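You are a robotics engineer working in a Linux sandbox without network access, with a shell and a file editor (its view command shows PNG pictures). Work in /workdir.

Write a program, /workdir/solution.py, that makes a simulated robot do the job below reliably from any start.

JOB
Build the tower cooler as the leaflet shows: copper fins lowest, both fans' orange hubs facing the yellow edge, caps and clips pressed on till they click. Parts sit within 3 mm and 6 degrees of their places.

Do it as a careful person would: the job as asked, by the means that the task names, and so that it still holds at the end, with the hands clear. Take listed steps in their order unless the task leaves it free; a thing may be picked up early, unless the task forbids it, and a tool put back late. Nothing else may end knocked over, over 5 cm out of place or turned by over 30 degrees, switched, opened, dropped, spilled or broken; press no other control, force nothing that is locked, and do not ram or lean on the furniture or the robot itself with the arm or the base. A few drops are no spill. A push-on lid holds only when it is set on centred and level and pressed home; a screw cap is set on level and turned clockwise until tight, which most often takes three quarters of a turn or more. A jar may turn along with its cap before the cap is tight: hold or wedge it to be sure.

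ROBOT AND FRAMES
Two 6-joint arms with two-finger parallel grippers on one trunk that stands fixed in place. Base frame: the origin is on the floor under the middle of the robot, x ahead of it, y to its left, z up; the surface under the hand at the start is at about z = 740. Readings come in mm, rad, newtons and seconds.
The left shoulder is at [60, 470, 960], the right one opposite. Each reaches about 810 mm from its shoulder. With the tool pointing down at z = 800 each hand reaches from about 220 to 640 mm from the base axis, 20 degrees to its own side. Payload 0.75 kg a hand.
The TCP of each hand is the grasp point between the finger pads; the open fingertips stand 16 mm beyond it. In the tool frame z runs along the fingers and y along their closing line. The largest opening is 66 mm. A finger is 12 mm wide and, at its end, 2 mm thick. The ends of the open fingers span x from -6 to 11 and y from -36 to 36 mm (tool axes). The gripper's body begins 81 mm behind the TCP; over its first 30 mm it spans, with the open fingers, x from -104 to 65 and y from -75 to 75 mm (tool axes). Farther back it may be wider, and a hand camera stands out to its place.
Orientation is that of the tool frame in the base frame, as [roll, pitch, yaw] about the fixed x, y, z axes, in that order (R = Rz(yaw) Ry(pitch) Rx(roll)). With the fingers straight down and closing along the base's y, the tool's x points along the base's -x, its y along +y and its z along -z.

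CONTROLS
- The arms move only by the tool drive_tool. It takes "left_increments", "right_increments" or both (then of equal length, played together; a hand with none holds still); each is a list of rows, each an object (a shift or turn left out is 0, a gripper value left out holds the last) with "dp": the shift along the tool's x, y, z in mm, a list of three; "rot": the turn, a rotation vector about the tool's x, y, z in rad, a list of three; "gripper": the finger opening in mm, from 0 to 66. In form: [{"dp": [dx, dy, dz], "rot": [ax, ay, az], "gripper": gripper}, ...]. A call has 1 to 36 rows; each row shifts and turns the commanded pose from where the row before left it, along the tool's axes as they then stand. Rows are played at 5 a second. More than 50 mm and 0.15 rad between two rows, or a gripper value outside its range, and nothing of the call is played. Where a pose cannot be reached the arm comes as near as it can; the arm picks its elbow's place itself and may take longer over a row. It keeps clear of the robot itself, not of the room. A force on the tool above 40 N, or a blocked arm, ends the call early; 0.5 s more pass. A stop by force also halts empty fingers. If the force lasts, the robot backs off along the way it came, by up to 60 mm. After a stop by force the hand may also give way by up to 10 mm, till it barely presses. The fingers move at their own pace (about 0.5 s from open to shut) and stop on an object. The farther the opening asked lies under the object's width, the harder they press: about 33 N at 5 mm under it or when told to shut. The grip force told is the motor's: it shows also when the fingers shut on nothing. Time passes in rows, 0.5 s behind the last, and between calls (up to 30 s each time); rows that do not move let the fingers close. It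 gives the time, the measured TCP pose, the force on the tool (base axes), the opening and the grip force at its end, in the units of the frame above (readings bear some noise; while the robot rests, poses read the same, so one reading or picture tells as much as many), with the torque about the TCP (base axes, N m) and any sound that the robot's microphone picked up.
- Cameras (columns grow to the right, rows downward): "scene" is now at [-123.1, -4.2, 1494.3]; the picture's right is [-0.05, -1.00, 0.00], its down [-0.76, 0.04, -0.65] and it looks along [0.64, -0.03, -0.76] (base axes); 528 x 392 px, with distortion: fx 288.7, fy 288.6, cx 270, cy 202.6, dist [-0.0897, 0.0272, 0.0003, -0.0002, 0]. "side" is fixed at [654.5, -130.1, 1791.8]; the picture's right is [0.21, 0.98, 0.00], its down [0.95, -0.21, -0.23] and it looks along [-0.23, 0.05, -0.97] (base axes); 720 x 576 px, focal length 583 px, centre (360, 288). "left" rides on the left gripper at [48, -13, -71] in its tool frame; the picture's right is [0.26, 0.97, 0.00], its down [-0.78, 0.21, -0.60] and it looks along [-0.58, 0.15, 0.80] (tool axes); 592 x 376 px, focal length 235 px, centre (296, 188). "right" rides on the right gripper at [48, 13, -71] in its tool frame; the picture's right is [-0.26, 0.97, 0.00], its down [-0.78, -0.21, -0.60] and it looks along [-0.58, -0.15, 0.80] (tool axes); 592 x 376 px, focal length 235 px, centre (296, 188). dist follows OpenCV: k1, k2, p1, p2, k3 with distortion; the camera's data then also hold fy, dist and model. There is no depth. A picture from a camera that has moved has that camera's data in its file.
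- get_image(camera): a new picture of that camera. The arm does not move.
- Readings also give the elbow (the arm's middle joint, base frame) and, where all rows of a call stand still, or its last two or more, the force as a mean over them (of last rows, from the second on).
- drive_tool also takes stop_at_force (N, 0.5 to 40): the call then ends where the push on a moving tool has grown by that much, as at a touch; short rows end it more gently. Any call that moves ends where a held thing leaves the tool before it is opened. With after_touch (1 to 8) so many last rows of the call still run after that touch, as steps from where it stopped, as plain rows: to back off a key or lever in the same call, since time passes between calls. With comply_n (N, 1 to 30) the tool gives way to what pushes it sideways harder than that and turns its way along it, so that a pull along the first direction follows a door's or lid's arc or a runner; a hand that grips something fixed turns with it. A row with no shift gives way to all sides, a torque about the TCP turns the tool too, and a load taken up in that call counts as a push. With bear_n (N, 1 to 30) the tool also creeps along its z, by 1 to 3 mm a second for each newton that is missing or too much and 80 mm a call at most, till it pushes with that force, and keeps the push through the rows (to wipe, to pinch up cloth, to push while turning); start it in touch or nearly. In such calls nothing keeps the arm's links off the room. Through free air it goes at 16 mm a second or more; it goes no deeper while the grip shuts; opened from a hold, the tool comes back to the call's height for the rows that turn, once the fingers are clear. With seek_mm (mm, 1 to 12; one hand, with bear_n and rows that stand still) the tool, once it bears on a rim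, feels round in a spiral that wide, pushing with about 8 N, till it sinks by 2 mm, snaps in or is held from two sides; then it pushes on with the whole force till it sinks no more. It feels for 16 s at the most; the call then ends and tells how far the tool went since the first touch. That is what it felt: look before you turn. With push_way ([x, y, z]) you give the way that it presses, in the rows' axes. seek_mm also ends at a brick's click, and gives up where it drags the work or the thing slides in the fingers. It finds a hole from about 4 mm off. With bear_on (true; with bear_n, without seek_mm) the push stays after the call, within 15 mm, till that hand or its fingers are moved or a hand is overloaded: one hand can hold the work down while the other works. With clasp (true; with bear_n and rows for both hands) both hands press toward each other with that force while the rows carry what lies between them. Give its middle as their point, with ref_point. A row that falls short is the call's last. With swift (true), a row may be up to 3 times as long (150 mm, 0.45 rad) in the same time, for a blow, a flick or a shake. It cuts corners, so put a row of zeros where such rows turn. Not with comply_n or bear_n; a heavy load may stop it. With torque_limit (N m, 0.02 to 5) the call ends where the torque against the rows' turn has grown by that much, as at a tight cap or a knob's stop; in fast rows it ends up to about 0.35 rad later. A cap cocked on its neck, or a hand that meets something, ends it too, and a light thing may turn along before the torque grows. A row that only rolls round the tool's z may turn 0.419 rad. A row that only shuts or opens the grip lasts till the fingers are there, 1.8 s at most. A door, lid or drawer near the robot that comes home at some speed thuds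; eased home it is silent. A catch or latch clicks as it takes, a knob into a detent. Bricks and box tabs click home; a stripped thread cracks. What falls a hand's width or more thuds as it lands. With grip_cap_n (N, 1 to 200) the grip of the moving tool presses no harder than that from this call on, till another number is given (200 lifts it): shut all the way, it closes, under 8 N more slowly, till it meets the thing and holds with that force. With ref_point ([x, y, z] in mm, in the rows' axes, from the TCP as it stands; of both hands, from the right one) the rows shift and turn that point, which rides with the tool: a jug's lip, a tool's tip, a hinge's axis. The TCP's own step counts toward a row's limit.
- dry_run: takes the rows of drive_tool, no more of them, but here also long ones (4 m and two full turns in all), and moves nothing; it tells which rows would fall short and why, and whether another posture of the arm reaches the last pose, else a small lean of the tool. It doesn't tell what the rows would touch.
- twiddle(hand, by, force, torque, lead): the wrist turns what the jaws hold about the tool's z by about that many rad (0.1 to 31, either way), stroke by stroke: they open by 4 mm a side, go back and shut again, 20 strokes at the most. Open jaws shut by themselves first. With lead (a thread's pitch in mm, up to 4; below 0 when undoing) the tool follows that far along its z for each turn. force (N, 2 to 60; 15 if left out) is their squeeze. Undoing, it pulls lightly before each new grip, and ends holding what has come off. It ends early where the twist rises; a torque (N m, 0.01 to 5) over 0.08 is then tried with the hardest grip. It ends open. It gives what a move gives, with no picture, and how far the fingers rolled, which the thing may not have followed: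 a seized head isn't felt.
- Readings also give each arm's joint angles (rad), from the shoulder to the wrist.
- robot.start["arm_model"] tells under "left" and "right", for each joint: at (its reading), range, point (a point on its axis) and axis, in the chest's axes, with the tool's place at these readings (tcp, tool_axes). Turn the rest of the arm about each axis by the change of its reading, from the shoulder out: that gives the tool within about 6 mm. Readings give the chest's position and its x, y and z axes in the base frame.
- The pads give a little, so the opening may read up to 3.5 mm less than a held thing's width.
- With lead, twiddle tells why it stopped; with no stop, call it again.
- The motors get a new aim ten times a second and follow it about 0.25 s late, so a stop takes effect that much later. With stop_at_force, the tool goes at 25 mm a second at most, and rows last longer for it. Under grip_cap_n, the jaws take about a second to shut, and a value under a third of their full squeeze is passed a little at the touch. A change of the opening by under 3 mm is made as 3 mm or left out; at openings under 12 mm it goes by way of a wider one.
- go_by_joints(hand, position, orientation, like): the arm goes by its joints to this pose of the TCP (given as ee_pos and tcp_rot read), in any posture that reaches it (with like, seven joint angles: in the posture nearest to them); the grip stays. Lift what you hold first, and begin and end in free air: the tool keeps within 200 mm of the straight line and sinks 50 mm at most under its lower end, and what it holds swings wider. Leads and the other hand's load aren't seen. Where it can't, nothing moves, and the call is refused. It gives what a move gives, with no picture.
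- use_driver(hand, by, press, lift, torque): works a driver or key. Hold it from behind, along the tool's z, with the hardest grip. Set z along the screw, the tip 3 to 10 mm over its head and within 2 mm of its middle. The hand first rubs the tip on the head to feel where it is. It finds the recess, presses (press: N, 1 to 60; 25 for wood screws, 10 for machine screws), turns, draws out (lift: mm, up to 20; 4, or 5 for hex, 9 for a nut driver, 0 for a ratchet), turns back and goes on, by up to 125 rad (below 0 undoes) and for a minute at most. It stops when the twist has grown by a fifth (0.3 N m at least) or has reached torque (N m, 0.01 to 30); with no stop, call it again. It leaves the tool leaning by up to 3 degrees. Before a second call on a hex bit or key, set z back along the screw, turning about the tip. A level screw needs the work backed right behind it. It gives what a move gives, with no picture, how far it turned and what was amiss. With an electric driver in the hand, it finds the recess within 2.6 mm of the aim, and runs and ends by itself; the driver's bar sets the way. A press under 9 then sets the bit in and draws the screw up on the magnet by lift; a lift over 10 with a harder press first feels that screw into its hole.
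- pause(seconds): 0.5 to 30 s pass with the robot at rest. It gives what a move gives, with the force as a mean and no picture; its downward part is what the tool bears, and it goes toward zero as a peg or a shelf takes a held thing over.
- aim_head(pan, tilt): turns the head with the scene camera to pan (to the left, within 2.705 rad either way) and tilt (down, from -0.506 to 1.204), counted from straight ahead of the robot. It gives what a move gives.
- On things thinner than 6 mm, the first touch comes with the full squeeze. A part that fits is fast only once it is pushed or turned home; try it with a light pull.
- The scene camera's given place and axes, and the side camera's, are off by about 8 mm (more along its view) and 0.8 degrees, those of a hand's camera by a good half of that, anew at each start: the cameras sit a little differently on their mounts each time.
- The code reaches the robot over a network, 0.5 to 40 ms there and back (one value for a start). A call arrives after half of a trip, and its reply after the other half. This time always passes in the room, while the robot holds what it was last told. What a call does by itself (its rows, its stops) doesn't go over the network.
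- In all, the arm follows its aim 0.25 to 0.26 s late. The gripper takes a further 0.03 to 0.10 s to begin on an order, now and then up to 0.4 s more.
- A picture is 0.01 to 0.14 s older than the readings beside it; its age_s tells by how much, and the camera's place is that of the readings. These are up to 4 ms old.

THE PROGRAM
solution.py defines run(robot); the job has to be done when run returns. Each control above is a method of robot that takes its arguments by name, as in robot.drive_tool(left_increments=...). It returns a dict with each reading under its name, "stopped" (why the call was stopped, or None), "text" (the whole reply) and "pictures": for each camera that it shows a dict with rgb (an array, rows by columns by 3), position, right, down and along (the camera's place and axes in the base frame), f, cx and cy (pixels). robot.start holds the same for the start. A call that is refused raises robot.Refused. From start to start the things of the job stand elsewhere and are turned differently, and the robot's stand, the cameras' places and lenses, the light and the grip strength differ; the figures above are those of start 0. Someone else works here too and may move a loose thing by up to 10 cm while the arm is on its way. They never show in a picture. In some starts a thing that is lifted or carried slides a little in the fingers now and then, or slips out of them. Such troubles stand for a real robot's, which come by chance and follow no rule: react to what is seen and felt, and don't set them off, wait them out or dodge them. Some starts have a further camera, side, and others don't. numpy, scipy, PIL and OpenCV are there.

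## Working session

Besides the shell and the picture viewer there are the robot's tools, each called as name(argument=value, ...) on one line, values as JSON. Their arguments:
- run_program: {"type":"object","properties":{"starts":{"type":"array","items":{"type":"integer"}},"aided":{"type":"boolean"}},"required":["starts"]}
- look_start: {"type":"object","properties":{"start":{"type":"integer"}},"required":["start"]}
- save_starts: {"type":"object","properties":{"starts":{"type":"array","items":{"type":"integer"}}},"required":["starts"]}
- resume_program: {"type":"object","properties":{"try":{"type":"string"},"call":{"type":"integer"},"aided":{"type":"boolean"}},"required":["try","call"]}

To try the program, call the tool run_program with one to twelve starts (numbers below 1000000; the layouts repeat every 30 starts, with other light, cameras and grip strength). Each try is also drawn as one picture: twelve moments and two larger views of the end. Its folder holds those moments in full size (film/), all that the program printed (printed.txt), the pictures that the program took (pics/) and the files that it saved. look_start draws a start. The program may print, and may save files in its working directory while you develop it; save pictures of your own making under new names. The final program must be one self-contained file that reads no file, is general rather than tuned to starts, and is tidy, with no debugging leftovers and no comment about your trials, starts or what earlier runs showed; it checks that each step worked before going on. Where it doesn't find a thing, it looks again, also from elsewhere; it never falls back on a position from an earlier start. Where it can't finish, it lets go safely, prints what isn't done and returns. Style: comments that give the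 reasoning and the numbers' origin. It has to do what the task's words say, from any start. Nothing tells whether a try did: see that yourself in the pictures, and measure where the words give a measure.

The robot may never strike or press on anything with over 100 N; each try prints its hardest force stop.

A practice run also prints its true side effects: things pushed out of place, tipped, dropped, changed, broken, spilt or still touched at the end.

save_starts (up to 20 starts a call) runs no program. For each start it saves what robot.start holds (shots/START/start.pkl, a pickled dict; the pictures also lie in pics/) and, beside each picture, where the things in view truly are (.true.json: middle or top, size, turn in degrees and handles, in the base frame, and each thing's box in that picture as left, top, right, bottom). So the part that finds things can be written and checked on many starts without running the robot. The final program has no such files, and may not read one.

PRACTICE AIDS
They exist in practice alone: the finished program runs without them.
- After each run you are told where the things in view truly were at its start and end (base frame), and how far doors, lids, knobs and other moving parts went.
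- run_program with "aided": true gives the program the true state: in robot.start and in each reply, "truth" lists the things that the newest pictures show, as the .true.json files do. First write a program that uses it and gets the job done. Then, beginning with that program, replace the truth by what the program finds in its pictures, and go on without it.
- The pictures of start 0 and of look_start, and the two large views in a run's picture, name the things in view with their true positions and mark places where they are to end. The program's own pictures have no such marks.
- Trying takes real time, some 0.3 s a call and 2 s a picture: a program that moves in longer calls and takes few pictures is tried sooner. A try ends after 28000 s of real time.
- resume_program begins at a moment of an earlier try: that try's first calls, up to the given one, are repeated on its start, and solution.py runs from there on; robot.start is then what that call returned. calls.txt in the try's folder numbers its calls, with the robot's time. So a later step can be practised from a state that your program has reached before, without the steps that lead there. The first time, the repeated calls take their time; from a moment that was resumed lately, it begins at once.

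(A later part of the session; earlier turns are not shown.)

```bash
cd /workdir && cat src/e_arm.py src/c_parts.py
```

```text
# ======================================================================================
# The arms.  Link sizes and joint ranges are those of robot.start["arm_model"].
# ======================================================================================
TABLE = 740.0
CRUISE = TABLE + 140    # hands and loads travel above this: the finished tower is 126 high
WIDEST = 66.0
UPPER_ARM, FOREARM, HAND, ELBOW_BEND = 305.85, 300.0, 199.75, 0.19596
REACH = 598.0           # of the wrist's centre, a little short of the stretched arm
# The robot keeps these points of a hand (x, y, z in the tool frame) at least so far ahead of its
# trunk, unless they are above it; both from dry runs.
TRUNK_LIMITS, TRUNK_TOP = np.array([(0, 0, 15, 175), (0, 75, -90, 175), (0, -75, -90, 175), (0, 0, -HAND, 210)]), 1040.0
JOINT_AXES = (2, 1, 1, 2, 1, 2)
JOINT_RANGES = np.array([[-2.9, -1.7, 0.1, -2.9, 0.15, -2.9], [2.9, 1.22, 3.0, 2.9, 2.1, 2.9]])
# A joint stands still until its aim is this far ahead of it (measured by coming to the same
# pose from both sides).
PLAY = np.array([3.5, 11.5, 6.0, 2.5, 1.0, 4.5]) * 1e-3

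STIFFNESS = np.array([87, 290, 190, 77, 200, 40]) * 1e3     # N mm per rad, from the joints' lag under a known pull


class Trouble(Exception):
    """Something did not go as planned; the step is begun again from what can be seen."""


class Failure(Exception):
    """The job cannot be finished."""


def pose_from(position, axes):
    T = shift(*position)
    T[:3, :3] = Rotation.from_matrix(axes).as_matrix()
    return T


def camera_pose(data):
    return pose_from(data["position"], np.c_[data["right"], data["down"], data["along"]])


def pointing_down(yaw, pitch=0.0):
    """The tool's axes when its camera looks toward `yaw` and its tips swing that way by `pitch`."""
    return turn(z=yaw) @ turn(y=np.pi - pitch)


def sag(q):
    """How far the joints hang from their aims under the arm's own weight (measured)."""
    return np.array([0, 6 + 15 * np.sin(q[1] + ELBOW_BEND) + 6 * np.sin(q[1] + q[2]), 8.5, 0, -2, 0]) * 1e-3


class Arm:
    """Poses are true ones: `errors` (six joint zeros, a shift of the shoulder and a misfit of the
    hand, all learnt from pictures) stand between them and the joint readings q."""

    def __init__(self, robot, side):
        self.robot, self.side = robot, side
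        self.shoulder = np.array([60.0, 470.0 if side == "left" else -470.0, 960.0])
        self.errors = np.zeros(15)
        self.load = None        # the part in the fingers
        self.grasp = None       # that part's pose in the tool frame
        self.held = None        # the pose that was planned
        self.taken = None       # and the one in which it was taken, or was last seen to have slipped to
        self.hold = None        # how it is held
        self.picture = None     # the first picture with it
        self.clicked = False    # whether a click was heard since this was last cleared
        self.read(robot.pause(seconds=0.5))
        self.aim, self.grip = self.q - sag(self.q), self.opening     # what the motors were last told
        shots = []
        for opening in (WIDEST, 38, 12):
            self.set_grip(opening)
            shots.append((robot.get_image(camera=side)["pictures"][side], self.opening))
        self.told_mount = inv(self.chain(self.q)[-1]) @ camera_pose(shots[-1][0])
        self.mount = camera_mount(shots, self.told_mount)

    def read(self, reply):
        self.reply = reply
        self.clicked |= bool(re.search("heard:.*(snap|click)", reply["text"]))
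        axes = Rotation.from_euler("xyz", reply[self.side + "_tcp_rot"]).as_matrix()
        self.q = self.inverse(pose_from(reply[self.side + "_ee_pos"], axes))
        self.opening = reply[self.side + "_gripper_width"]

    # ---- kinematics
    def chain(self, q):
        """The frames of the six joints and of the tool."""
        waist = shift(*self.shoulder) @ turn(z=q[0])
        shoulder = waist @ turn(y=q[1] + ELBOW_BEND)
        elbow = shoulder @ shift(z=UPPER_ARM) @ turn(y=q[2] - ELBOW_BEND)
        forearm = elbow @ turn(z=q[3])
        wrist = forearm @ shift(z=FOREARM) @ turn(y=q[4])
        hand = wrist @ turn(z=q[5])
        return waist, shoulder, elbow, forearm, wrist, hand, hand @ shift(z=HAND)

    def inverse(self, T):
        w = T[:3, 3] - HAND * T[:3, 2] - self.shoulder
        d, waist, rise = norm(w), np.arctan2(w[1], w[0]), np.arctan2(np.hypot(w[0], w[1]), w[2])
        upper = rise - np.arccos(np.clip((UPPER_ARM ** 2 + d * d - FOREARM ** 2) / (2 * UPPER_ARM * d), -1, 1))
        fore = rise + np.arccos(np.clip((FOREARM ** 2 + d * d - UPPER_ARM ** 2) / (2 * FOREARM * d), -1, 1))
        M = (turn(z=waist) @ turn(y=fore))[:3, :3].T @ T[:3, :3]
        return np.array([waist, upper - ELBOW_BEND, fore - upper + ELBOW_BEND, np.arctan2(M[1, 2], M[0, 2]),
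                         np.arccos(np.clip(M[2, 2], -1, 1)), np.arctan2(M[2, 1], -M[2, 0])])

    def pose_at(self, q):
        return shift(*self.errors[6:9]) @ self.chain(q + self.errors[:6])[-1] @ step(self.errors[9:])

    @property
    def pose(self):
        return self.pose_at(self.q)

    def joints_for(self, T):
        return self.inverse(shift(*-self.errors[6:9]) @ T @ inv(step(self.errors[9:]))) - self.errors[:6]

    def stretch(self, T):
        """How far the wrist's centre is from the shoulder at this pose."""
        return norm(T[:3, 3] - HAND * T[:3, 2] - self.shoulder - self.errors[6:9])

    def reaches(self, T, spare=0.0):
        """`spare` is kept in hand for corrections: mm of reach, and a hundredth as many rad."""
        x, _, z = carry(T, TRUNK_LIMITS[:, :3]).T
        if self.stretch(T) > REACH - spare or ((x < TRUNK_LIMITS[:, 3] + spare) & (z < TRUNK_TOP)).any():
            return False
        q = self.joints_for(T)
        return bool((q > JOINT_RANGES[0] + spare / 100).all() and (q < JOINT_RANGES[1] - spare / 100).all())

    def drawn_in(self, T):
        """The pose moved level toward the shoulder as far as is needed to reach it."""
        w = T[:3, 3] - HAND * T[:3, 2] - self.shoulder - self.errors[6:9]
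        excess = norm(w[:2]) - np.sqrt(max((REACH - 3) ** 2 - w[2] ** 2, 1.0))
        return shift(*-unit(w[:2]) * max(excess, 0.0)) @ T

    def strain(self, q, force):
        """How far the joints' aims must lead for the fingertips to exert this force."""
        frames = self.chain(q)
        tips = carry(frames[-1], TIP)
        return np.array([np.cross(tips - T[:3, 3], force) @ T[:3, k] for T, k in zip(frames, JOINT_AXES)]) / STIFFNESS

    # ---- motion
    def drive(self, aims, grip=None, delay=0):
        """Send joint aims as rows, and a new opening after `delay` of them.  A call that ends early
        or falls short leaves the aim unknown."""
        T, rows, firsts = self.chain(self.aim)[-1], [], []
        for q in aims:
            firsts.append(len(rows))
            goal, excess = self.chain(q)[-1], np.inf
            while excess > 1:
                d = offset(T, goal)
                excess = max(norm(d[:3]) / 48, norm(d[3:]) / 0.145, 1)
                d = np.r_[(d[:3] / excess).round(1), (d[3:] / excess).round(3)]     # so that rounding cannot add up
                rows.append({"dp": d[:3].tolist(), "rot": d[3:].tolist()})
                T = T @ step(d)
        if grip is not None:
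            rows[firsts[delay]]["gripper"] = self.grip = float(grip)
        self.aim = self.inverse(T)
        for i in range(0, len(rows), 36):
            self.read(self.robot.drive_tool(**{self.side + "_increments": rows[i:i + 36]}))
            if self.reply["stopped"] or "out of reach" in self.reply["text"]:
                self.aim = self.q - sag(self.q)
                raise Trouble("the %s arm %s" % (self.side, (self.reply["stopped"] or "fell short").split(";")[0]))
        if self.load is not None and not self.holds_on():
            raise Trouble("the %s has left the fingers" % self.load.kind)

    def take(self, part, grip, grasp):
        self.load, self.hold, self.held, self.taken, self.grasp = part, grip.hold, grip.held, grasp, grasp

    def holds_on(self):
        return self.opening > 0.6 * self.hold.width - 1

    def follow(self, path, grip=None, free=True, delay=0, press=0.0):
        """Go through these joint readings, pressing down with so many newtons.  A joint that has to move
        or to press is aimed ahead by its play; any other at the middle of it, where friction holds it still."""
        lead, aims, strain = np.zeros(6), [], self.strain(path[0], -press * UP)
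        for before, q in zip([self.q] + path, path):
            lead = np.clip(lead + (q - before) / 1e-3, -1, 1)
            aims.append(q - sag(q) + strain + np.clip(np.rint(lead * 0.7) + strain / 0.01, -1, 1) * PLAY)
        self.drive(aims + [aims[-1]] * (len(aims) > 2), grip, delay)
        if free:
            # What is left over in free air shows that the robot's aim isn't quite where we take it to be.
            self.aim = self.aim + 0.7 * np.clip(self.q - path[-1], -0.03, 0.03) * (np.abs(lead) > 0.7)

    def paced(self, corners, pace):
        """Rows along a chain of joint readings, at most `pace` mm and pace / 320 rad each."""
        corners = np.array(corners)
        poses = [self.chain(q)[-1] for q in corners]
        steps = [max(norm(d[:3]), 320 * norm(d[3:]), 1e-6) for d in map(offset, poses, poses[1:])]
        way = np.r_[0, np.cumsum(steps)]
        n = int(np.ceil(way[-1] / pace))
        speed = np.minimum(1, np.minimum(np.arange(n + 2) + 1, n + 2 - np.arange(n + 2)) / 3) if n > 1 else np.ones(1)
        speed = np.insert(speed, len(speed) // 2, np.ones(max(0, int(np.ceil(way[-1] / pace - speed.sum())))))
        marks = np.cumsum(speed) / speed.sum() * way[-1]
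        return list(np.array([np.interp(marks, way, column) for column in corners.T]).T)

    def straight(self, A, B):
        """Joint readings along the straight way from A to B."""
        d = offset(A, B)
        n = int(max(norm(d[:3]) / 8, norm(d[3:]) / 0.05)) + 1
        return [self.joints_for(self.drawn_in(A @ step(d * k / n))) if k < n else self.joints_for(B) for k in range(1, n + 1)]

    def move(self, *poses, pace=25.0, grip=None, free=True):
        """Go in straight lines through these poses."""
        if not self.reaches(poses[-1], -5):
            raise Trouble("the %s arm cannot reach a pose" % self.side)
        corners = [self.q]
        for A, B in zip((self.pose,) + poses, poses):
            corners += self.straight(A, B)
        if np.abs(np.diff(corners, axis=0)).max() > 0.5:
            raise Trouble("the %s wrist would have to flip" % self.side)
        self.follow(self.paced(corners, pace), grip, free)

    def set_grip(self, opening):
        self.drive([self.aim] * 4, opening)

    def relax(self):
        """Stop pressing on whatever is touched."""
        self.drive([self.q - sag(self.q)] * 2)

    def lowest(self, T):
        """The height of the lowest point of the hand or its load."""
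        points = hand_points(self.opening)
        if self.load is not None:
            points = np.vstack([points] + [carry(self.grasp, corners) for _, _, corners in SHAPES[self.load.kind].solids])
        return carry(T, points)[:, 2].min()

    def raised(self, T, floor=CRUISE):
        return self.drawn_in(shift(z=max(0.0, floor - self.lowest(T))) @ T)

    def travel(self, T, grip=None, floor=CRUISE):
        """Rise, swing over by the joints (which keeps the wrist inside its range), and come down."""
        if not self.reaches(T, -5):
            raise Trouble("the %s arm cannot reach a pose" % self.side)
        here = self.pose
        start, end = self.raised(here, floor), self.raised(T, floor)
        q0, q1 = self.joints_for(start), self.joints_for(end)
        over = [self.joints_for(self.raised(self.pose_at(q0 + (q1 - q0) * t), floor)) for t in np.linspace(0, 1, 13)[1:]]
        corners = [self.q] + self.straight(here, start) + over + self.straight(end, T)
        path = self.paced(corners, 40.0 if self.load is None else 30.0)
        # The fingers move only when they are clear of everything.
        self.follow(path, grip, delay=next((k for k, q in enumerate(path) if self.lowest(self.pose_at(q)) > floor - 15), 0))

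    def park(self):
        """Fold up beside the work, where the other arm never comes."""
        rest = shift(270, self.shoulder[1] * 1.1, 960) @ pointing_down(0.0)
        if norm(self.pose[:3, 3] - rest[:3, 3]) > 60:
            self.travel(rest)

    # ---- looking
    def look(self):
        data = self.robot.get_image(camera=self.side)["pictures"][self.side]
        self.q = self.inverse(camera_pose(data) @ inv(self.told_mount))
        picture = Picture(data, self.pose @ self.mount)
        picture.blind = picture.outline(finger_shape(self.opening), self.pose, 3)
        picture.arm, picture.q = self, self.q
        return picture

    def viewpoint(self, target, distance, yaw=None, pitch=0.0, floor=CRUISE):
        """A pose that shows `target` in the clear band above the fingers, as nearly as wished."""
        outward = np.arctan2(*(np.asarray(target[:2]) - self.shoulder[:2])[::-1])
        ray = self.mount[:3, :3] @ unit([0.0, -0.46, 1.0])
        for more in np.arange(0, 60, 5) * DEG:
            for share in (1.0, 0.6, 0.3, 0.0):
                T = pointing_down(outward + share * wrap((outward if yaw is None else yaw) - outward), pitch + more)
                sight = T[:3, :3] @ ray
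                T[:3, 3] = target - distance * sight - T[:3, :3] @ self.mount[:3, 3]
                T[:3, 3] += sight * max(0.0, floor - self.lowest(T)) / sight[2]
                if self.reaches(T, 3):
                    return T
        return None
# ======================================================================================
# The parts.  Sizes were measured with the hand cameras.  Each origin is the middle of the
# underside; x is the plates' long way, and the yellow edge and the hubs face -y.
# ======================================================================================
PIPES = [(-17.0, -12.0), (17.0, -12.0), (-17.0, 12.0), (17.0, 12.0)]   # these take the caps
POSTS = [(-34.0, 0.0), (34.0, 0.0)]                                    # these take the clips
ROD_TOP = 112.0
BLOCK_TOP = 28.0        # the cradle sits on the core's copper block
CRADLE_DECK = 16.0      # the fin packs sit on the cradle's deck
POCKET_FLOOR = 9.0
POCKET_DEPTH = 13.0
POCKET_Y = 35.0
PLATE = 8.0             # thickness of a fin pack and of the cover
LAYER = 8.45            # and their distance in the stack
STACK_TOP = BLOCK_TOP + CRADLE_DECK + 6 * LAYER + PLATE
SOCKET_SEAT = ROD_TOP - 8       # a rod goes 8 mm deep into a cap or a clip
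FAN_FACE = shift(z=40) @ turn(x=90 * DEG)


def drilled(shape, z):
    for x, y in PIPES + POSTS:
        shape.mark(circle(x, y, 3.25, 12), z, weight=1.3)
    return shape


def core_shape():
    s = Shape(3.0).prism(rectangle(-64.8, 64.8, -55.1, 55.1), 0, 15.6, weights=(0.4, 0.4, 1))
    s.mark(rectangle(-60.4, 60.4, -55.3, -47.7), 16.1)
    s.prism(rectangle(-39.6, 39.6, -19.3, 19.3), 15.6, 28.3, weights=(0.3, 0.3, 1))
    for x0, x1 in ((-59.8, -41), (41, 59.8)):
        s.prism(rectangle(x0, x1, -11.8, 11.8), 15.6, 23.3, weights=(0, 0, 0.6))
    for x, y in PIPES + POSTS:
        s.prism(circle(x, y, 2.95, 12), 28.3, ROD_TOP - 2.2, weights=(0.5, 1, 0))
        s.prism(circle(x, y, 2.95, 12), ROD_TOP - 2.2, ROD_TOP, circle(x, y, 1.7, 12))
    return s


def cradle_shape():
    s = Shape(3.0).prism(rectangle(-44.1, 44.1, -51, 51), 0, POCKET_FLOOR, weights=(0.6, 0.6, 0))
    s.prism(rectangle(-44.1, 44.1, -22.1, 22.1, 2.2), POCKET_FLOOR, CRADLE_DECK, weights=(0.3, 0, 1))
    for flip in (np.eye(4), turn(z=np.pi)):
        for wall, rim in (((-44.1, 44.1, 48.1, 51), (-44.1, 44.1, 49.6, 51)),
                          ((40.5, 44.1, 24.8, 48.1), (42.5, 44.1, 24.8, 48.1)),
                          ((-44.1, -40.5, 24.8, 48.1), (-44.1, -42.5, 24.8, 48.1))):
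            s.prism(rectangle(*wall), POCKET_FLOOR, 17.5, frame=flip, weights=(0, 0, 0))
            s.prism(rectangle(*wall), 17.5, 22, rectangle(*rim), flip, weights=(0.3, 0, 0.3))
    return drilled(s, CRADLE_DECK)


def plate_shape(corner):
    return drilled(Shape().prism(rectangle(-40.05, 40.05, -22.05, 22.05, corner), 0, PLATE, weights=(0.5, 0.3, 1)), PLATE)


def fan_shape():
    """From above only the short edges tell where a fan is along its length, so they count more."""
    s = Shape().prism(rectangle(-40, 40, -40, 40, 4), -12.5, 12.5, frame=FAN_FACE, weights=(1, 3, 1))
    for face in (FAN_FACE, FAN_FACE @ turn(y=np.pi)):
        s.mark(circle(0, 0, 38, 40), 12.5, face, 0.5)
    return s.mark(circle(0, 0, 13, 24), 12.5, FAN_FACE)


def clip_shape():
    s = Shape(2.0).prism(rectangle(-5, 5, -51.5, 51.5), 14.7, 24)
    s.prism(circle(0, 0, 5.9), 0, 14.7, weights=(1, 1, 0))
    for flip in (np.eye(4), turn(z=np.pi)):
        s.line(*carry(flip, [(-5, 51.5, 24), (5, 51.5, 24)]), flip[:3, 1], UP, weight=3)     # as with a fan
        s.prism(rectangle(-5, 5, 48.2, 51.5), 5.2, 14.7, frame=flip, weights=(0, 1, 0))
        s.prism(rectangle(-5, 5, 50.8, 51.5), 1.4, 5.2, rectangle(-5, 5, 48.2, 51.5), flip, (0.6, 0.6, 0))
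    return s


def cap_shape():
    """The sides mirror whatever is around, so the flat top counts most."""
    s = Shape(1.2).prism(circle(0, 0, 6, 24), 0, 11, weights=(0.6, 0.6, 0))
    s.mark(circle(0, 0, 3.2, 12), 0, turn(x=np.pi))
    return s.prism(circle(0, 0, 6, 24), 11, 12.3, circle(0, 0, 5.05, 24), weights=(0.6, 0, 1))


SHAPES = {"core": core_shape(), "cradle": cradle_shape(), "copper": plate_shape(2.3), "aluminium": plate_shape(2.3),
          "cover": plate_shape(4.0), "fan": fan_shape(), "clip": clip_shape(), "cap": cap_shape()}

# The fingers are wedges that toe in by 6 degrees, so they hold with their tips.  The middle
# of the tips' edge lies beside the TCP.
TIP = np.array([3.6, 0.0, 15.4])
PALM = -73.5        # along the tool's z: where the rods' tops were felt to touch between the fingers


def finger_shape(opening):
    return fingers_at(round(2 * opening) / 2)


@functools.lru_cache(None)
def fingers_at(opening):
    s = Shape(3.0)
    for side in (-1, 1):
        def section(x0, x1, y0, y1):
            return rectangle(x0, x1, *sorted([side * (opening / 2 + y0), side * (opening / 2 + y1)]))
        s.prism(section(-28.4, 12.9, 5.7, 25.8), -55, 0, section(-4.95, 4.95, -0.07, 1.8),
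                shift(*TIP) @ turn(y=-0.057), (0, 1, 1))
        s.prism(section(-16, 29.2, 5.7, 36), -48.6, -37.6, section(-14, 21.2, 5.7, 25), weights=(0, 0, 0))
        s.prism(section(-18, 29.2, 5.7, 36), -64.6, -48.6, weights=(0, 0, 0))
    return s


def box_points(x0, x1, y0, y1, z0, z1):
    """Points about 10 mm apart on a box's faces."""
    ticks = [np.linspace(a, b, int((b - a) / 10) + 2) for a, b in ((x0, x1), (y0, y1), (z0, z1))]
    grid = np.stack(np.meshgrid(*ticks), -1).reshape(-1, 3)
    return grid[((grid == (x0, y0, z0)) | (grid == (x1, y1, z1))).any(1)]


# Behind the fingers: the rail, a pad on one side, the camera on the other, and the wrist.
HAND_BODY = np.vstack([box_points(-30, 28, -75, 75, -102, -78), box_points(-104, -40, -26, 26, -130, -86),
                       box_points(30, 68, -26, 26, -92, -64), box_points(-32, 32, -32, 32, -230, -110)])


def finger_points(opening):
    """Points on the fingers, closest together near the tips."""
    up = np.array([0, 2, 4, 7, 10, 14, 19, 25, 33, 44, 55, 66, 80, 93])[:, None, None]
    x = np.interp(up, (0, 55, 64, 80, 93), (-1.4, -22, -22, -22, -22)), np.interp(up, (0, 50, 64, 80), (8.6, 19, 29, 29))
    y = np.interp(up, (0, 55), (0, 5.7)), np.interp(up, (0, 55, 64), (1.9, 25.8, 30))
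    grid = np.broadcast_arrays(x[0] + (x[1] - x[0]) * np.linspace(0, 1, 4)[:, None],
                               opening / 2 + y[0] + (y[1] - y[0]) * np.array([0, 1]), TIP[2] - up)
    points = np.stack(grid, -1).reshape(-1, 3)
    return np.vstack([points, points * (1, -1, 1)])


def hand_points(opening):
    return np.vstack([finger_points(opening), HAND_BODY])


def clears_rods(tool, opening):
    """Whether a hand with this pose on the core misses the rods, which could pass between its points."""
    axes = carry(inv(tool), [(x, y, z) for x, y in PIPES + POSTS for z in np.linspace(BLOCK_TOP, ROD_TOP, 22)])
    return finger_shape(opening).depth(axes).max() < -5.5 and (axes[np.abs(axes[:, 0]) < 72, 2] > PALM - 0.5).all()
```

```bash
cd /workdir && cat src/k_site.py; cut -c1-220 runs/027_start25/debug.txt | head -40; cat runs/027_start25/printed.txt | head -30
```

```text
# ======================================================================================
# The building site.  The core weighs more than a hand can lift and often stands beyond an
# upright hand's reach, so it is slid.  That takes about 22 N, which these soft arms can give
# only straight toward or away from their shoulders: the way is a zigzag of such legs.
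# ======================================================================================
CORE_WEIGHT, FRICTION = 30.0, 0.85      # N, and on the mat; both from pulls with and without a lift
RELAY = 25          # the cost of setting a part down on the way, in degrees of pitch
PULL = 50.0         # the core creeps through the pads, so it is gripped afresh after this far
LEG = 12            # and that of one leg of sliding


def site_cost(arms, place, yaw):
    """What building at this place costs in pitched grips and in passing parts between the hands."""
    def pitches(arm):
        way = place[:2] - arm.shoulder[:2]
        along, across = np.abs(turn(z=-yaw)[:2, :2] @ unit(way)) + 1e-3
        excess = norm(way) - (REACH - 28)
        needed = np.maximum([excess / along, (excess + 35 * across) / along, excess + 21, (excess + 34 * along) / across], 0) / 3.4
        return np.where(needed > max(GENTLE) - 4, 150, needed * (1, 1, 2, 2))      # plates, fans, caps, clips

    left, right = map(pitches, arms)
    # The packs lie on the left and the rest on the right, but a clip changes hands to be turned upright.
    return (6 * min(left[0], right[0] + RELAY) + np.minimum(right, left + RELAY)[:3] @ (2, 2, 4)
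            + 2 * min(left[3], right[3] + RELAY) + max(320 - place[0], 0))


def easiest_lift(way, T):
    """Whatever part of a pull runs along the pads hangs on their friction, and so does a lift; but
    a lift lessens the pull.  Returns the best lift and the friction that is needed then."""
    drag = FRICTION ** 2 * (1 - (way @ T[:3, 1]) ** 2)
    return max(8.0, CORE_WEIGHT * drag / (1 + drag)), CORE_WEIGHT * np.sqrt(drag / (1 + drag))


class Hauler(Handler):
    def route(self):
        """The best legs (arm, place) for the core."""
        core, movable = self.core, [p for p in self.loose if p.kind not in ("copper", "aluminium")]
        outline = carry(turn(z=heading(core.pose)), ground_points("core", np.eye(4)))
        room = self.room(but=movable + [core])
        marks = sum(footprint(p.kind, p.pose, 24 if p.kind == "fan" else 16) * (1 << k) for k, p in enumerate(movable)) + np.zeros(GRID, int)
        least = min(9, room[cells(core.pose[:3, 3] + outline)].min())

        @functools.lru_cache(None)
        def node(x, y):
            under = cells(np.array([x, y, 0]) + outline)
            return room[under].min() >= least, np.bitwise_or.reduce(marks[under]), site_cost(self.arms, np.array([x, y]), heading(core.pose))

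        def key(place):
            return tuple((np.rint(place[:2] / 6) * 6).tolist())

        start = core.pose[:3, 3]
        front, cheapest, best = [(0, start, 0, [])], {}, (node(*key(start))[2] - 10, [])
        for _ in range(7):
            following = []
            for spent, place, touched, legs in front:
                for arm in self.arms:
                    way = (place - arm.shoulder) * (1, 1, 0)
                    if norm(way) > 725 or (legs and legs[-1][0] is arm):
                        continue
                    for distances in (np.arange(-10, -260, -10), np.arange(10, min(90, 690 - norm(way)), 10)):
                        swept = touched
                        for distance in distances:
                            there = place + unit(way) * distance
                            free, mark, cost = node(*key(there))
                            swept |= int(mark)
                            if not free:
                                break
                            total = spent + LEG + abs(distance) / 20 + RELAY * (swept.bit_count() - touched.bit_count())
                            if total < cheapest.get((key(there), arm), np.inf) and total < best[0]:
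                                cheapest[key(there), arm] = total
                                following.append((total, there, swept, legs + [(arm, there)]))
                                best = min(best, (total + cost, legs + [(arm, there)]), key=lambda item: item[0])
            front = [item for item in following if item[0] == cheapest[key(item[1]), item[3][-1][0]]]
        print("route %.0f -> %.0f" % (node(*key(start))[2], best[0]), [(a.side[0], p[:2].round()) for a, p in best[1]])
        return best[1]

    def swept(self, legs):
        """The grid cells that the core passes on these legs."""
        swept, places = NOWHERE, [self.core.pose[:3, 3]] + [place for _, place in legs]
        for a, b in zip(places, places[1:]):
            for place in np.linspace(a, b, int(norm(b - a) / 10) + 2):
                swept = swept | footprint("core", shift(*place - places[0]) @ self.core.pose, 12)
        return swept

    def haul(self, arm, grip, place):
        """Slide the core toward a place on the line through the arm's shoulder."""
        core = self.core
        self.reach_for(arm, core, grip, above=ROD_TOP - 15)
        self.mat |= footprint("core", core.pose, 12)
        T, lead = arm.pose, arm.aim - arm.q
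        way = unit((core.pose[:3, 3] - arm.shoulder) * (1, 1, 0))
        distance = np.clip((place - core.pose[:3, 3]) @ way, -PULL, PULL)
        lift = easiest_lift(way, T)[0]
        force = 0.85 * FRICTION * (CORE_WEIGHT - lift) * np.sign(distance) * way + lift * UP
        with contextlib.suppress(Trouble):      # if it slips, it has got some of the way, and the next look tells how far
            arm.drive([arm.q + lead + arm.strain(arm.q, lift * UP)] * 2)
            asked = 0.0
            for _ in range(3):
                gone = (arm.pose - T)[:3, 3] @ way
                if abs(distance - gone) < 3 or abs(asked - gone) > 35 or abs(arm.opening - grip.hold.width) > 4:
                    break
                marks = np.linspace(asked, asked + distance - gone, 9)[1:]
                arm.drive([q + lead + arm.strain(q, force) for q in (arm.joints_for(shift(*way * mark) @ T) for mark in marks)])
                asked = marks[-1]
        with contextlib.suppress(Trouble):
            arm.drive([arm.q + lead] * 2)       # slacken first, or the hand would spring off
        slid = (arm.pose - T)[:3, 3] * (1, 1, 0)
        print("   hauled", round(distance), slid.round(), "lift %.0f" % lift, "width", arm.opening)
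        arm.set_grip(min(grip.opening, arm.opening + grip.hold.spare))
        arm.move(arm.drawn_in(shift(z=ROD_TOP) @ arm.pose), pace=15)
        # If it slipped in the fingers, it has come only part of the way.
        core.pose, picture = shift(*slid) @ core.pose, self.look(arm)
        if not self.measure(picture, core, 15, (-12, -6, 0, 6, 12), least=0.65):
            core.pose = shift(*-slid / 2) @ core.pose
            if not self.measure(picture, core, 15 + norm(slid) / 2, range(-30, 31, 6), least=0.6):
                raise self.lose(core)

    def site_core(self):
        """Clear the way and slide the core, leg by leg, until no further leg would pay."""
        legs = []
        for _ in range(50):
            legs = legs or self.route()
            if not legs:
                break
            (arm, place), swept = legs[0], self.swept(legs)
            blockers = [p for p in self.loose if p.kind not in ("copper", "aluminium") and (footprint(p.kind, p.pose) & swept).any()]
            slide = place - self.core.pose[:3, 3]
            slide, room, options = slide * min(1, PULL / norm(slide)), self.room([self.core]), []
            for cost, grip, near in self.picks(arm, self.core, limit=40):
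                T, point = self.core.pose @ grip.tool, carry(self.core.pose, grip.hold.frame[:3, 3])
                passed = [self.in_the_way(shift(*slide * share) @ T, grip.opening, self.core, 6) for share in (0.5, 1)]
                # A pull that misses the middle of the core turns it, and a corner may swing into something.
                after = pushed("core", self.core.pose, point, slide)
                cost += 150 * abs(offset(self.core.pose, after)[5]) + 50 * (room[cells(corners_of("core", after))].min() < 2)
                if can_work(arm, shift(*slide) @ T, 25) and None not in passed:
                    near = set(near).union(*passed) - set(blockers)
                    options.append((cost + 0.06 * easiest_lift(unit(slide), T)[1] ** 2 + 80 * len(near), grip, list(near)))
            if not options:
                print("no grip on the core")
                break
            _, grip, near = min(options, key=lambda option: option[0])
            if blockers + near:
                self.set_aside((blockers + near)[0], swept)
            else:
                self.haul(arm, grip, place)
                legs = legs[1:] if norm((self.core.pose[:3, 3] - place)[:2]) < 12 else []
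        self.sited = True
  48    survey core [574.87 132.21 739.87] 0 0.84 0.0
  48    survey cradle [358.59 -30.77 739.8 ] 0 1.81 0.0
  48    survey cover [495.47 -34.5  739.47] 0 1.38 0.0
  48    survey copper [555.28 392.84 755.01] 0 1.04 0.0
  48    survey copper [452.17 310.4  755.31] 0 0.97 0.0
  48    survey aluminium [524.18 288.95 755.44] 0 2.02 0.0
  48    survey aluminium [482.48 413.78 755.31] 0 1.3 0.0
  48    survey aluminium [380.38 331.39 755.45] 0 1.22 0.0
  48    survey aluminium [410.62 434.92 755.15] 0 0.68 0.0
  48    survey fan [ 717.58 -162.82  739.45] 0 1.11 0.77
  48    survey fan [452.58  78.29 739.76] 0 1.05 -0.83
  48    survey clip [507.83 -62.17 752.24] 96 2.68 0.0
  48    survey clip [ 427.43 -296.16  745.13] 94 1.26 0.0
  48    survey cap [350.43  76.93 739.97] 0 1.25 0.0
  48    survey cap [ 279.08 -159.27  739.91] 0 1.0 0.0
  48    survey cap [326.07 174.91 741.26] 0 1.0 0.0
  48    survey cap [ 412.78 -162.39  747.94] 0 1.0 0.0
  48   survey 16 []
  48   STEP 0 cradle
  48 route 1139 -> 740 [('l', array([567., 138.]))]
  50    measure core 0.75 732 [ 0.23 -0.05 -1.04 -0.12  0.2   0.03] [1. 1. 1.]
  52    measure core 0.75 639 [ 0.18  0.73 -0.37 -0.02  0.06 -0.  ] [1.   0.79 0.75]
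  57    pick core left pitch 15 skew 0 miss [ 0.36 -0.11  0.63] width 39.8 39 33.0
  61    hauled -10 [-9.  6.  0.] lift 13 width 39.8
  64    measure core 0.76 651 [ 1.03 -0.55  0.2  -0.04 -0.03 -0.34] [1.   0.86 0.75]
  64 route 728 -> 718 []
  66    measure cradle 0.87 295 [-3.24 -2.03 -3.14 -0.05  0.02  0.06] [0.62 0.75]
  68    measure cradle 0.84 246 [-0.49  0.81  1.02  0.06 -0.05  0.1 ] [0.62 0.64]
  73    pick cradle left pitch 15 skew 0 miss [-1.   -0.63  0.59] width 43.0 44.1 32.7
  75    load cradle 0.79 229 [-0.3  -0.04  0.12 -0.24 -0.38  0.33]
  75    vantage 1.47 [ -7.74 -75.36 -28.98]
  77    load cradle 0.77 228 [ 0.11 -0.03  0.    0.09 -0.12 -0.01]
  77    measure core 0.8 81 [-0.5  -0.4   1.15  0.43 -0.26  0.67] [0.33 0.29 0.25]
  82    hover h 4.5 miss [0.42 0.22 5.02]
  83    sinks to 75.0: 76.1 [-20.66   1.09   0.28  -0.07   0.02] False
  84    sinks to -3.0: -0.5 [-1.42  1.9   0.1   0.07 -0.28] False
  87    measure core 0.81 361 [ 0.93  0.84 -1.35 -0.18  0.01 -0.63] [0.5  0.21 0.42]
  87    over_seat cradle 0.8 115 0 [ 0.08  0.44 -0.37 -0.13  0.72 -0.  ]
  87   STEP 1 copper
  89    measure copper 0.94 209 [ 0.58 -0.42 -0.38  0.08  0.14  0.34] [1. 1.]
663 Once more, as the left arm stopped in row 6 (left hand): the held thing left the tool.
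688 Once more, as the fan is not where it was.
742 Once more, as the fan is not where it was.
926 FAIL a fan cannot be found
932 built 13 cpu 117
```

```bash
cd /workdir && cat dev/off.py | head -80; grep -n "" runs/027_start25/debug.txt | awk -F: '$1>=0' | grep -A70 "STEP 13" | cut -c1-170 | head -90
```

```text
"""offline helpers: from off import *"""
import sys,os,glob,time,pickle,traceback,builtins
os.chdir('/tmp')
for f in sorted(glob.glob('/workdir/src/[a-y]_*.py'))+['/workdir/exp/logger.py']: exec(compile(open(f).read(),f,'exec'))
print=builtins.print
def states(run,st): return sorted(int(f.split('_')[-1][:-4]) for f in glob.glob('/workdir/runs/%03d_start%d/state_*.pkl'%(run,st)))
def matpic(b,name='/workdir/v/mat.png',extra=()):
    im=np.dstack([b.mat*90,b.mat*130,b.mat*60]).astype(np.uint8)
    for p in b.standing(): im[footprint(p.kind,p.pose)]=(255,255,255) if p.kind!='core' else (0,140,255)
    for pts in extra: im[cells(pts)]=(0,0,255)
    im=im.transpose(1,0,2)[::-1,::-1]
    cv2.imwrite(name,cv2.resize(im,None,fx=CELL*0.9,fy=CELL*0.9,interpolation=cv2.INTER_NEAREST))
def getpic(run,st,n,b):
    """the Picture of call n, with the arm's state set"""
    L=pickle.load(open('/workdir/runs/%03d_start%d/log.pkl'%(run,st),'rb')); e=L[n-1]; side=e['kw']['camera']; arm=b.arms[side=='right']
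    d=dict(e['out']['pictures'][side]); d['rgb']=cv2.imdecode(np.frombuffer(d['rgb'],np.uint8),1)
    arm.opening=next(f['out'][side+'_gripper_width'] for f in L[n-1::-1] if side+'_gripper_width' in f['out'])
    class R:
        def get_image(s,camera): return {'pictures':{side:d}}
    arm.robot=R(); return arm,arm.look(),e['out'].get('truth')
def overlay(pic,items,k=2):
    im=cv2.resize(np.ascontiguousarray(pic.rgb[:,:,::-1]),None,fx=k,fy=k,interpolation=cv2.INTER_CUBIC)
    for (shape,pose),col in zip(items,[(0,255,255),(0,255,0),(255,0,255),(255,255,0)]*3):
        e=pic.edges_of(shape,pose,whole=True)
        for p in (pic.project(carry(pose,e[:,:3]))+0.5)*k: cv2.circle(im,(int(p[0]),int(p[1])),1,col,-1)
    return im
237: 437   STEP 13 fan
238: 439    measure fan 0.98 247 [-0.9  -0.48 -0.14  0.01  0.04 -0.15] [0.91 0.49]
239: 441    measure fan 0.84 184 [-0.11 -0.07  0.08  0.01  0.14  0.17] [0.91 0.53]
240: 445    pick fan right pitch 40 skew 0 miss [-0.15 -1.5   0.29] width 24.1 25 33.1
241: 447    load fan 0.81 138 [ 0.2   0.41  0.74  0.62  0.1  -0.36]
242: 449    load fan 0.92 136 [-0.36  1.28  0.26  0.59 -0.02  0.73]
243: 451    put miss [ 1.32 -0.05  0.2 ]
244: 455    measure fan 0.83 178 [-0.14 -0.35  0.1   0.19 -0.09 -0.11] [0.91 0.57]
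245: 458    measure fan 0.96 188 [ 1.88 -0.18 -2.66  0.08  0.07  0.04] [0.91 0.72]
246: 460    measure fan 0.96 118 [ 0.18 -0.81  0.22 -0.21  0.01  0.17] [0.91 0.64]
247: 464    pick fan left pitch 15 skew 0 miss [-0.5   1.18  1.48] width 24.1 25 33.1
248: 466    load fan 0.95 102 [ 0.19 -1.1   0.26 -0.76 -0.   -0.06]
249: 466    vantage 1.02 [ 96.65  50.24 -25.66]
250: 468    load fan 0.93 102 [-0.17 -0.04 -0.07 -0.05  0.14 -0.04]
251: 468    measure core 0.68 405 [-0.63 -0.13  0.5  -0.22  0.19 -0.09] [0.   0.14 0.67]
252: 474    hover h 3 miss [-0.04 -0.16  3.83]
253: 475    sinks to 55.7: 58.7 [-15.87   0.62  -0.17  -0.31  -0.13] True
254: 479    hover h 6 miss [0.13 0.23 5.91]
255: 480    hop 9.8 [ 0.04 35.89] [1.0, 0.1, 1.8]
256: 482    hop -0.1 [-0.29 36.  ] [1.8, -0.8, 3.6]
257: 483    load fan 0.88 102 [ 0.09  0.14 -0.13  0.1  -0.06 -0.04]
258: 487    measure core 0.74 445 [ 0.57  0.25 -0.18  0.06 -0.28  0.09] [0.   0.07 0.58]
259: 487    over_seat fan 0.88 85 0 [-2.    1.01  3.92  0.36  0.41 -0.98]
260: 489    measure fan 0.88 153 [-0.5  -1.36 -3.54 -0.6   1.09  0.89] [1.   0.53]
261: 491    measure fan 0.76 113 [ 1.68  0.56 -0.58  0.15 -1.38 -0.22] [0.93 0.58]
262: 495    pick fan left pitch 15 skew 0 miss [-0.11 -0.03 -1.  ] width 24.1 25 33.0
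263: 497    load fan 0.91 107 [0.19 0.57 0.25 0.49 0.52 0.21]
264: 497    vantage 1.03 [ 96.38  49.57 -26.68]
265: 502    measure core 0.72 415 [-0.49 -0.25 -0.14 -0.06  0.2   0.04] [0.   0.07 0.58]
266: 502    over_seat fan 0.85 92 4 [-6.86  1.15 13.09 -0.29  7.86 -0.54]
267: 504    measure fan 0.73 183 [ 1.   -2.06 -2.83  0.13  1.04  0.84] [1.   0.67]
268: 506    measure fan 0.78 104 [-3.2   0.26 -0.01 -0.1  -0.61 -0.16] [0.91 0.61]
269: 511    pick fan left pitch 22 skew 0 miss [-0.57 -0.3  -1.39] width 24.1 25 32.5
270: 513    load fan 0.68 91 [ 1.15 -0.01 -1.26  0.43 -1.35 -1.07]
271: 513    LOAD fan 0.84 98 [ 3.18  0.89 -2.82  0.77  0.89 -0.13]
272: 513    LOAD fan 0.88 98 [ 3.11  1.35 -2.91  1.08  1.43 -0.01]
273: 513    vantage 1.13 [ 91.93  48.85 -39.34]
274: 515    load fan 0.95 97 [ 0.69  0.92 -0.49  0.62 -0.15 -0.04]
275: 515    measure core 0.73 488 [ 0.02 -0.02  0.86 -0.04  0.07 -0.21] [0.   0.07 0.58]
276: 522    hover h 2 miss [1.28 0.47 1.42]
277: 523    sinks to 55.7: 54.6 [-20.92  -1.01  -0.27   0.41   0.01] True
278: 530    hover h 2 miss [-2.26  0.74  0.31]
279: 533    hop 7.6 [-0.73 36.35] [-1.4, 0.7, -0.1]
280: 535    hop 10.3 [ 1.58 37.  ] [-1.3, -0.1, 2.1]
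281: 536    stir 10.3 -> 2.2 [-1.03  1.23] [0.7, -0.1, 0.4] True
282: 537    load fan 0.94 103 [ 3.02 -0.64  0.57 -0.46 -2.15  0.18]
283: 541    measure core 0.74 434 [-0.13 -0.14 -0.75  0.04 -0.1   0.17] [0.   0.07 0.58]
284: 541    over_seat fan 0.86 92 0 [-1.89  1.5   4.22  0.29  0.16 -0.82]
285: 543    measure fan 0.84 154 [ 0.78 -0.84 -4.28 -0.37  0.79  1.01] [1.   0.64]
286: 545    measure fan 0.78 106 [-2.74  0.01  2.93  0.16 -1.   -0.08] [0.91 0.6 ]
287: 550    pick fan left pitch 15 skew 0 miss [-0.3   0.12 -0.82] width 24.1 25 32.8
288: 552    load fan 0.69 101 [ 1.96 -0.11 -1.41  0.28 -1.25 -1.07]
289: 552    LOAD fan 0.92 111 [ 3.63  0.51 -3.1   0.43  0.25 -0.39]
290: 552    vantage 1.03 [ 57.95  49.75 -15.56]
291: 554    load fan 0.94 114 [ 0.21  0.14 -0.08  0.08 -0.1   0.03]
292: 554    measure core 0.72 531 [-0.04 -0.05  0.51 -0.03  0.12 -0.07] [0.33 0.14 0.58]
293: 561    hover h 2 miss [-1.    0.81  1.11]
294: 562    sinks to 55.7: 57.4 [-15.44  -1.55   0.18  -0.34  -0.02] True
295: 566    hover h 6 miss [ 0.18 -0.05  5.8 ]
296: 568    hop 9.9 [ 0.57 35.94] [1.4, 0.3, 1.0]
297: 572    hop 0.4 [ 0.5  36.19] [0.0, -0.9, 0.9]
298: 573    load fan 0.87 112 [-0.24 -0.06 -0.11 -0.06  0.15  0.09]
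299: 577    measure core 0.76 443 [ 0.23  0.3  -0.35  0.08 -0.14  0.04] [0.   0.07 0.42]
300: 577    over_seat fan 0.76 158 0 [-2.42  1.2   3.82  0.52  0.3  -1.87]
301: 579    measure fan 0.85 155 [ 0.01 -1.34 -3.18 -0.61  1.09  2.01] [1.   0.54]
302: 581    measure fan 0.75 125 [ 4.04  1.68  0.38  1.22 -2.42 -0.49] [0.95 0.5 ]
303: 586    pick fan left pitch 15 skew 0 miss [-0.06 -1.58 -1.08] width 24.1 25 33.5
304: 588    load fan 0.93 101 [-1.78  0.26 -1.22  0.25  1.31  0.43]
305: 588    vantage 1.03 [ 96.07  49.67 -27.77]
306: 590    load fan 0.96 101 [ 0.2   0.11 -0.1   0.04 -0.13 -0.02]
307: 590    measure core 0.7 430 [-0.03  0.13  0.31  0.03  0.16  0.15] [0.   0.14 0.67]
```

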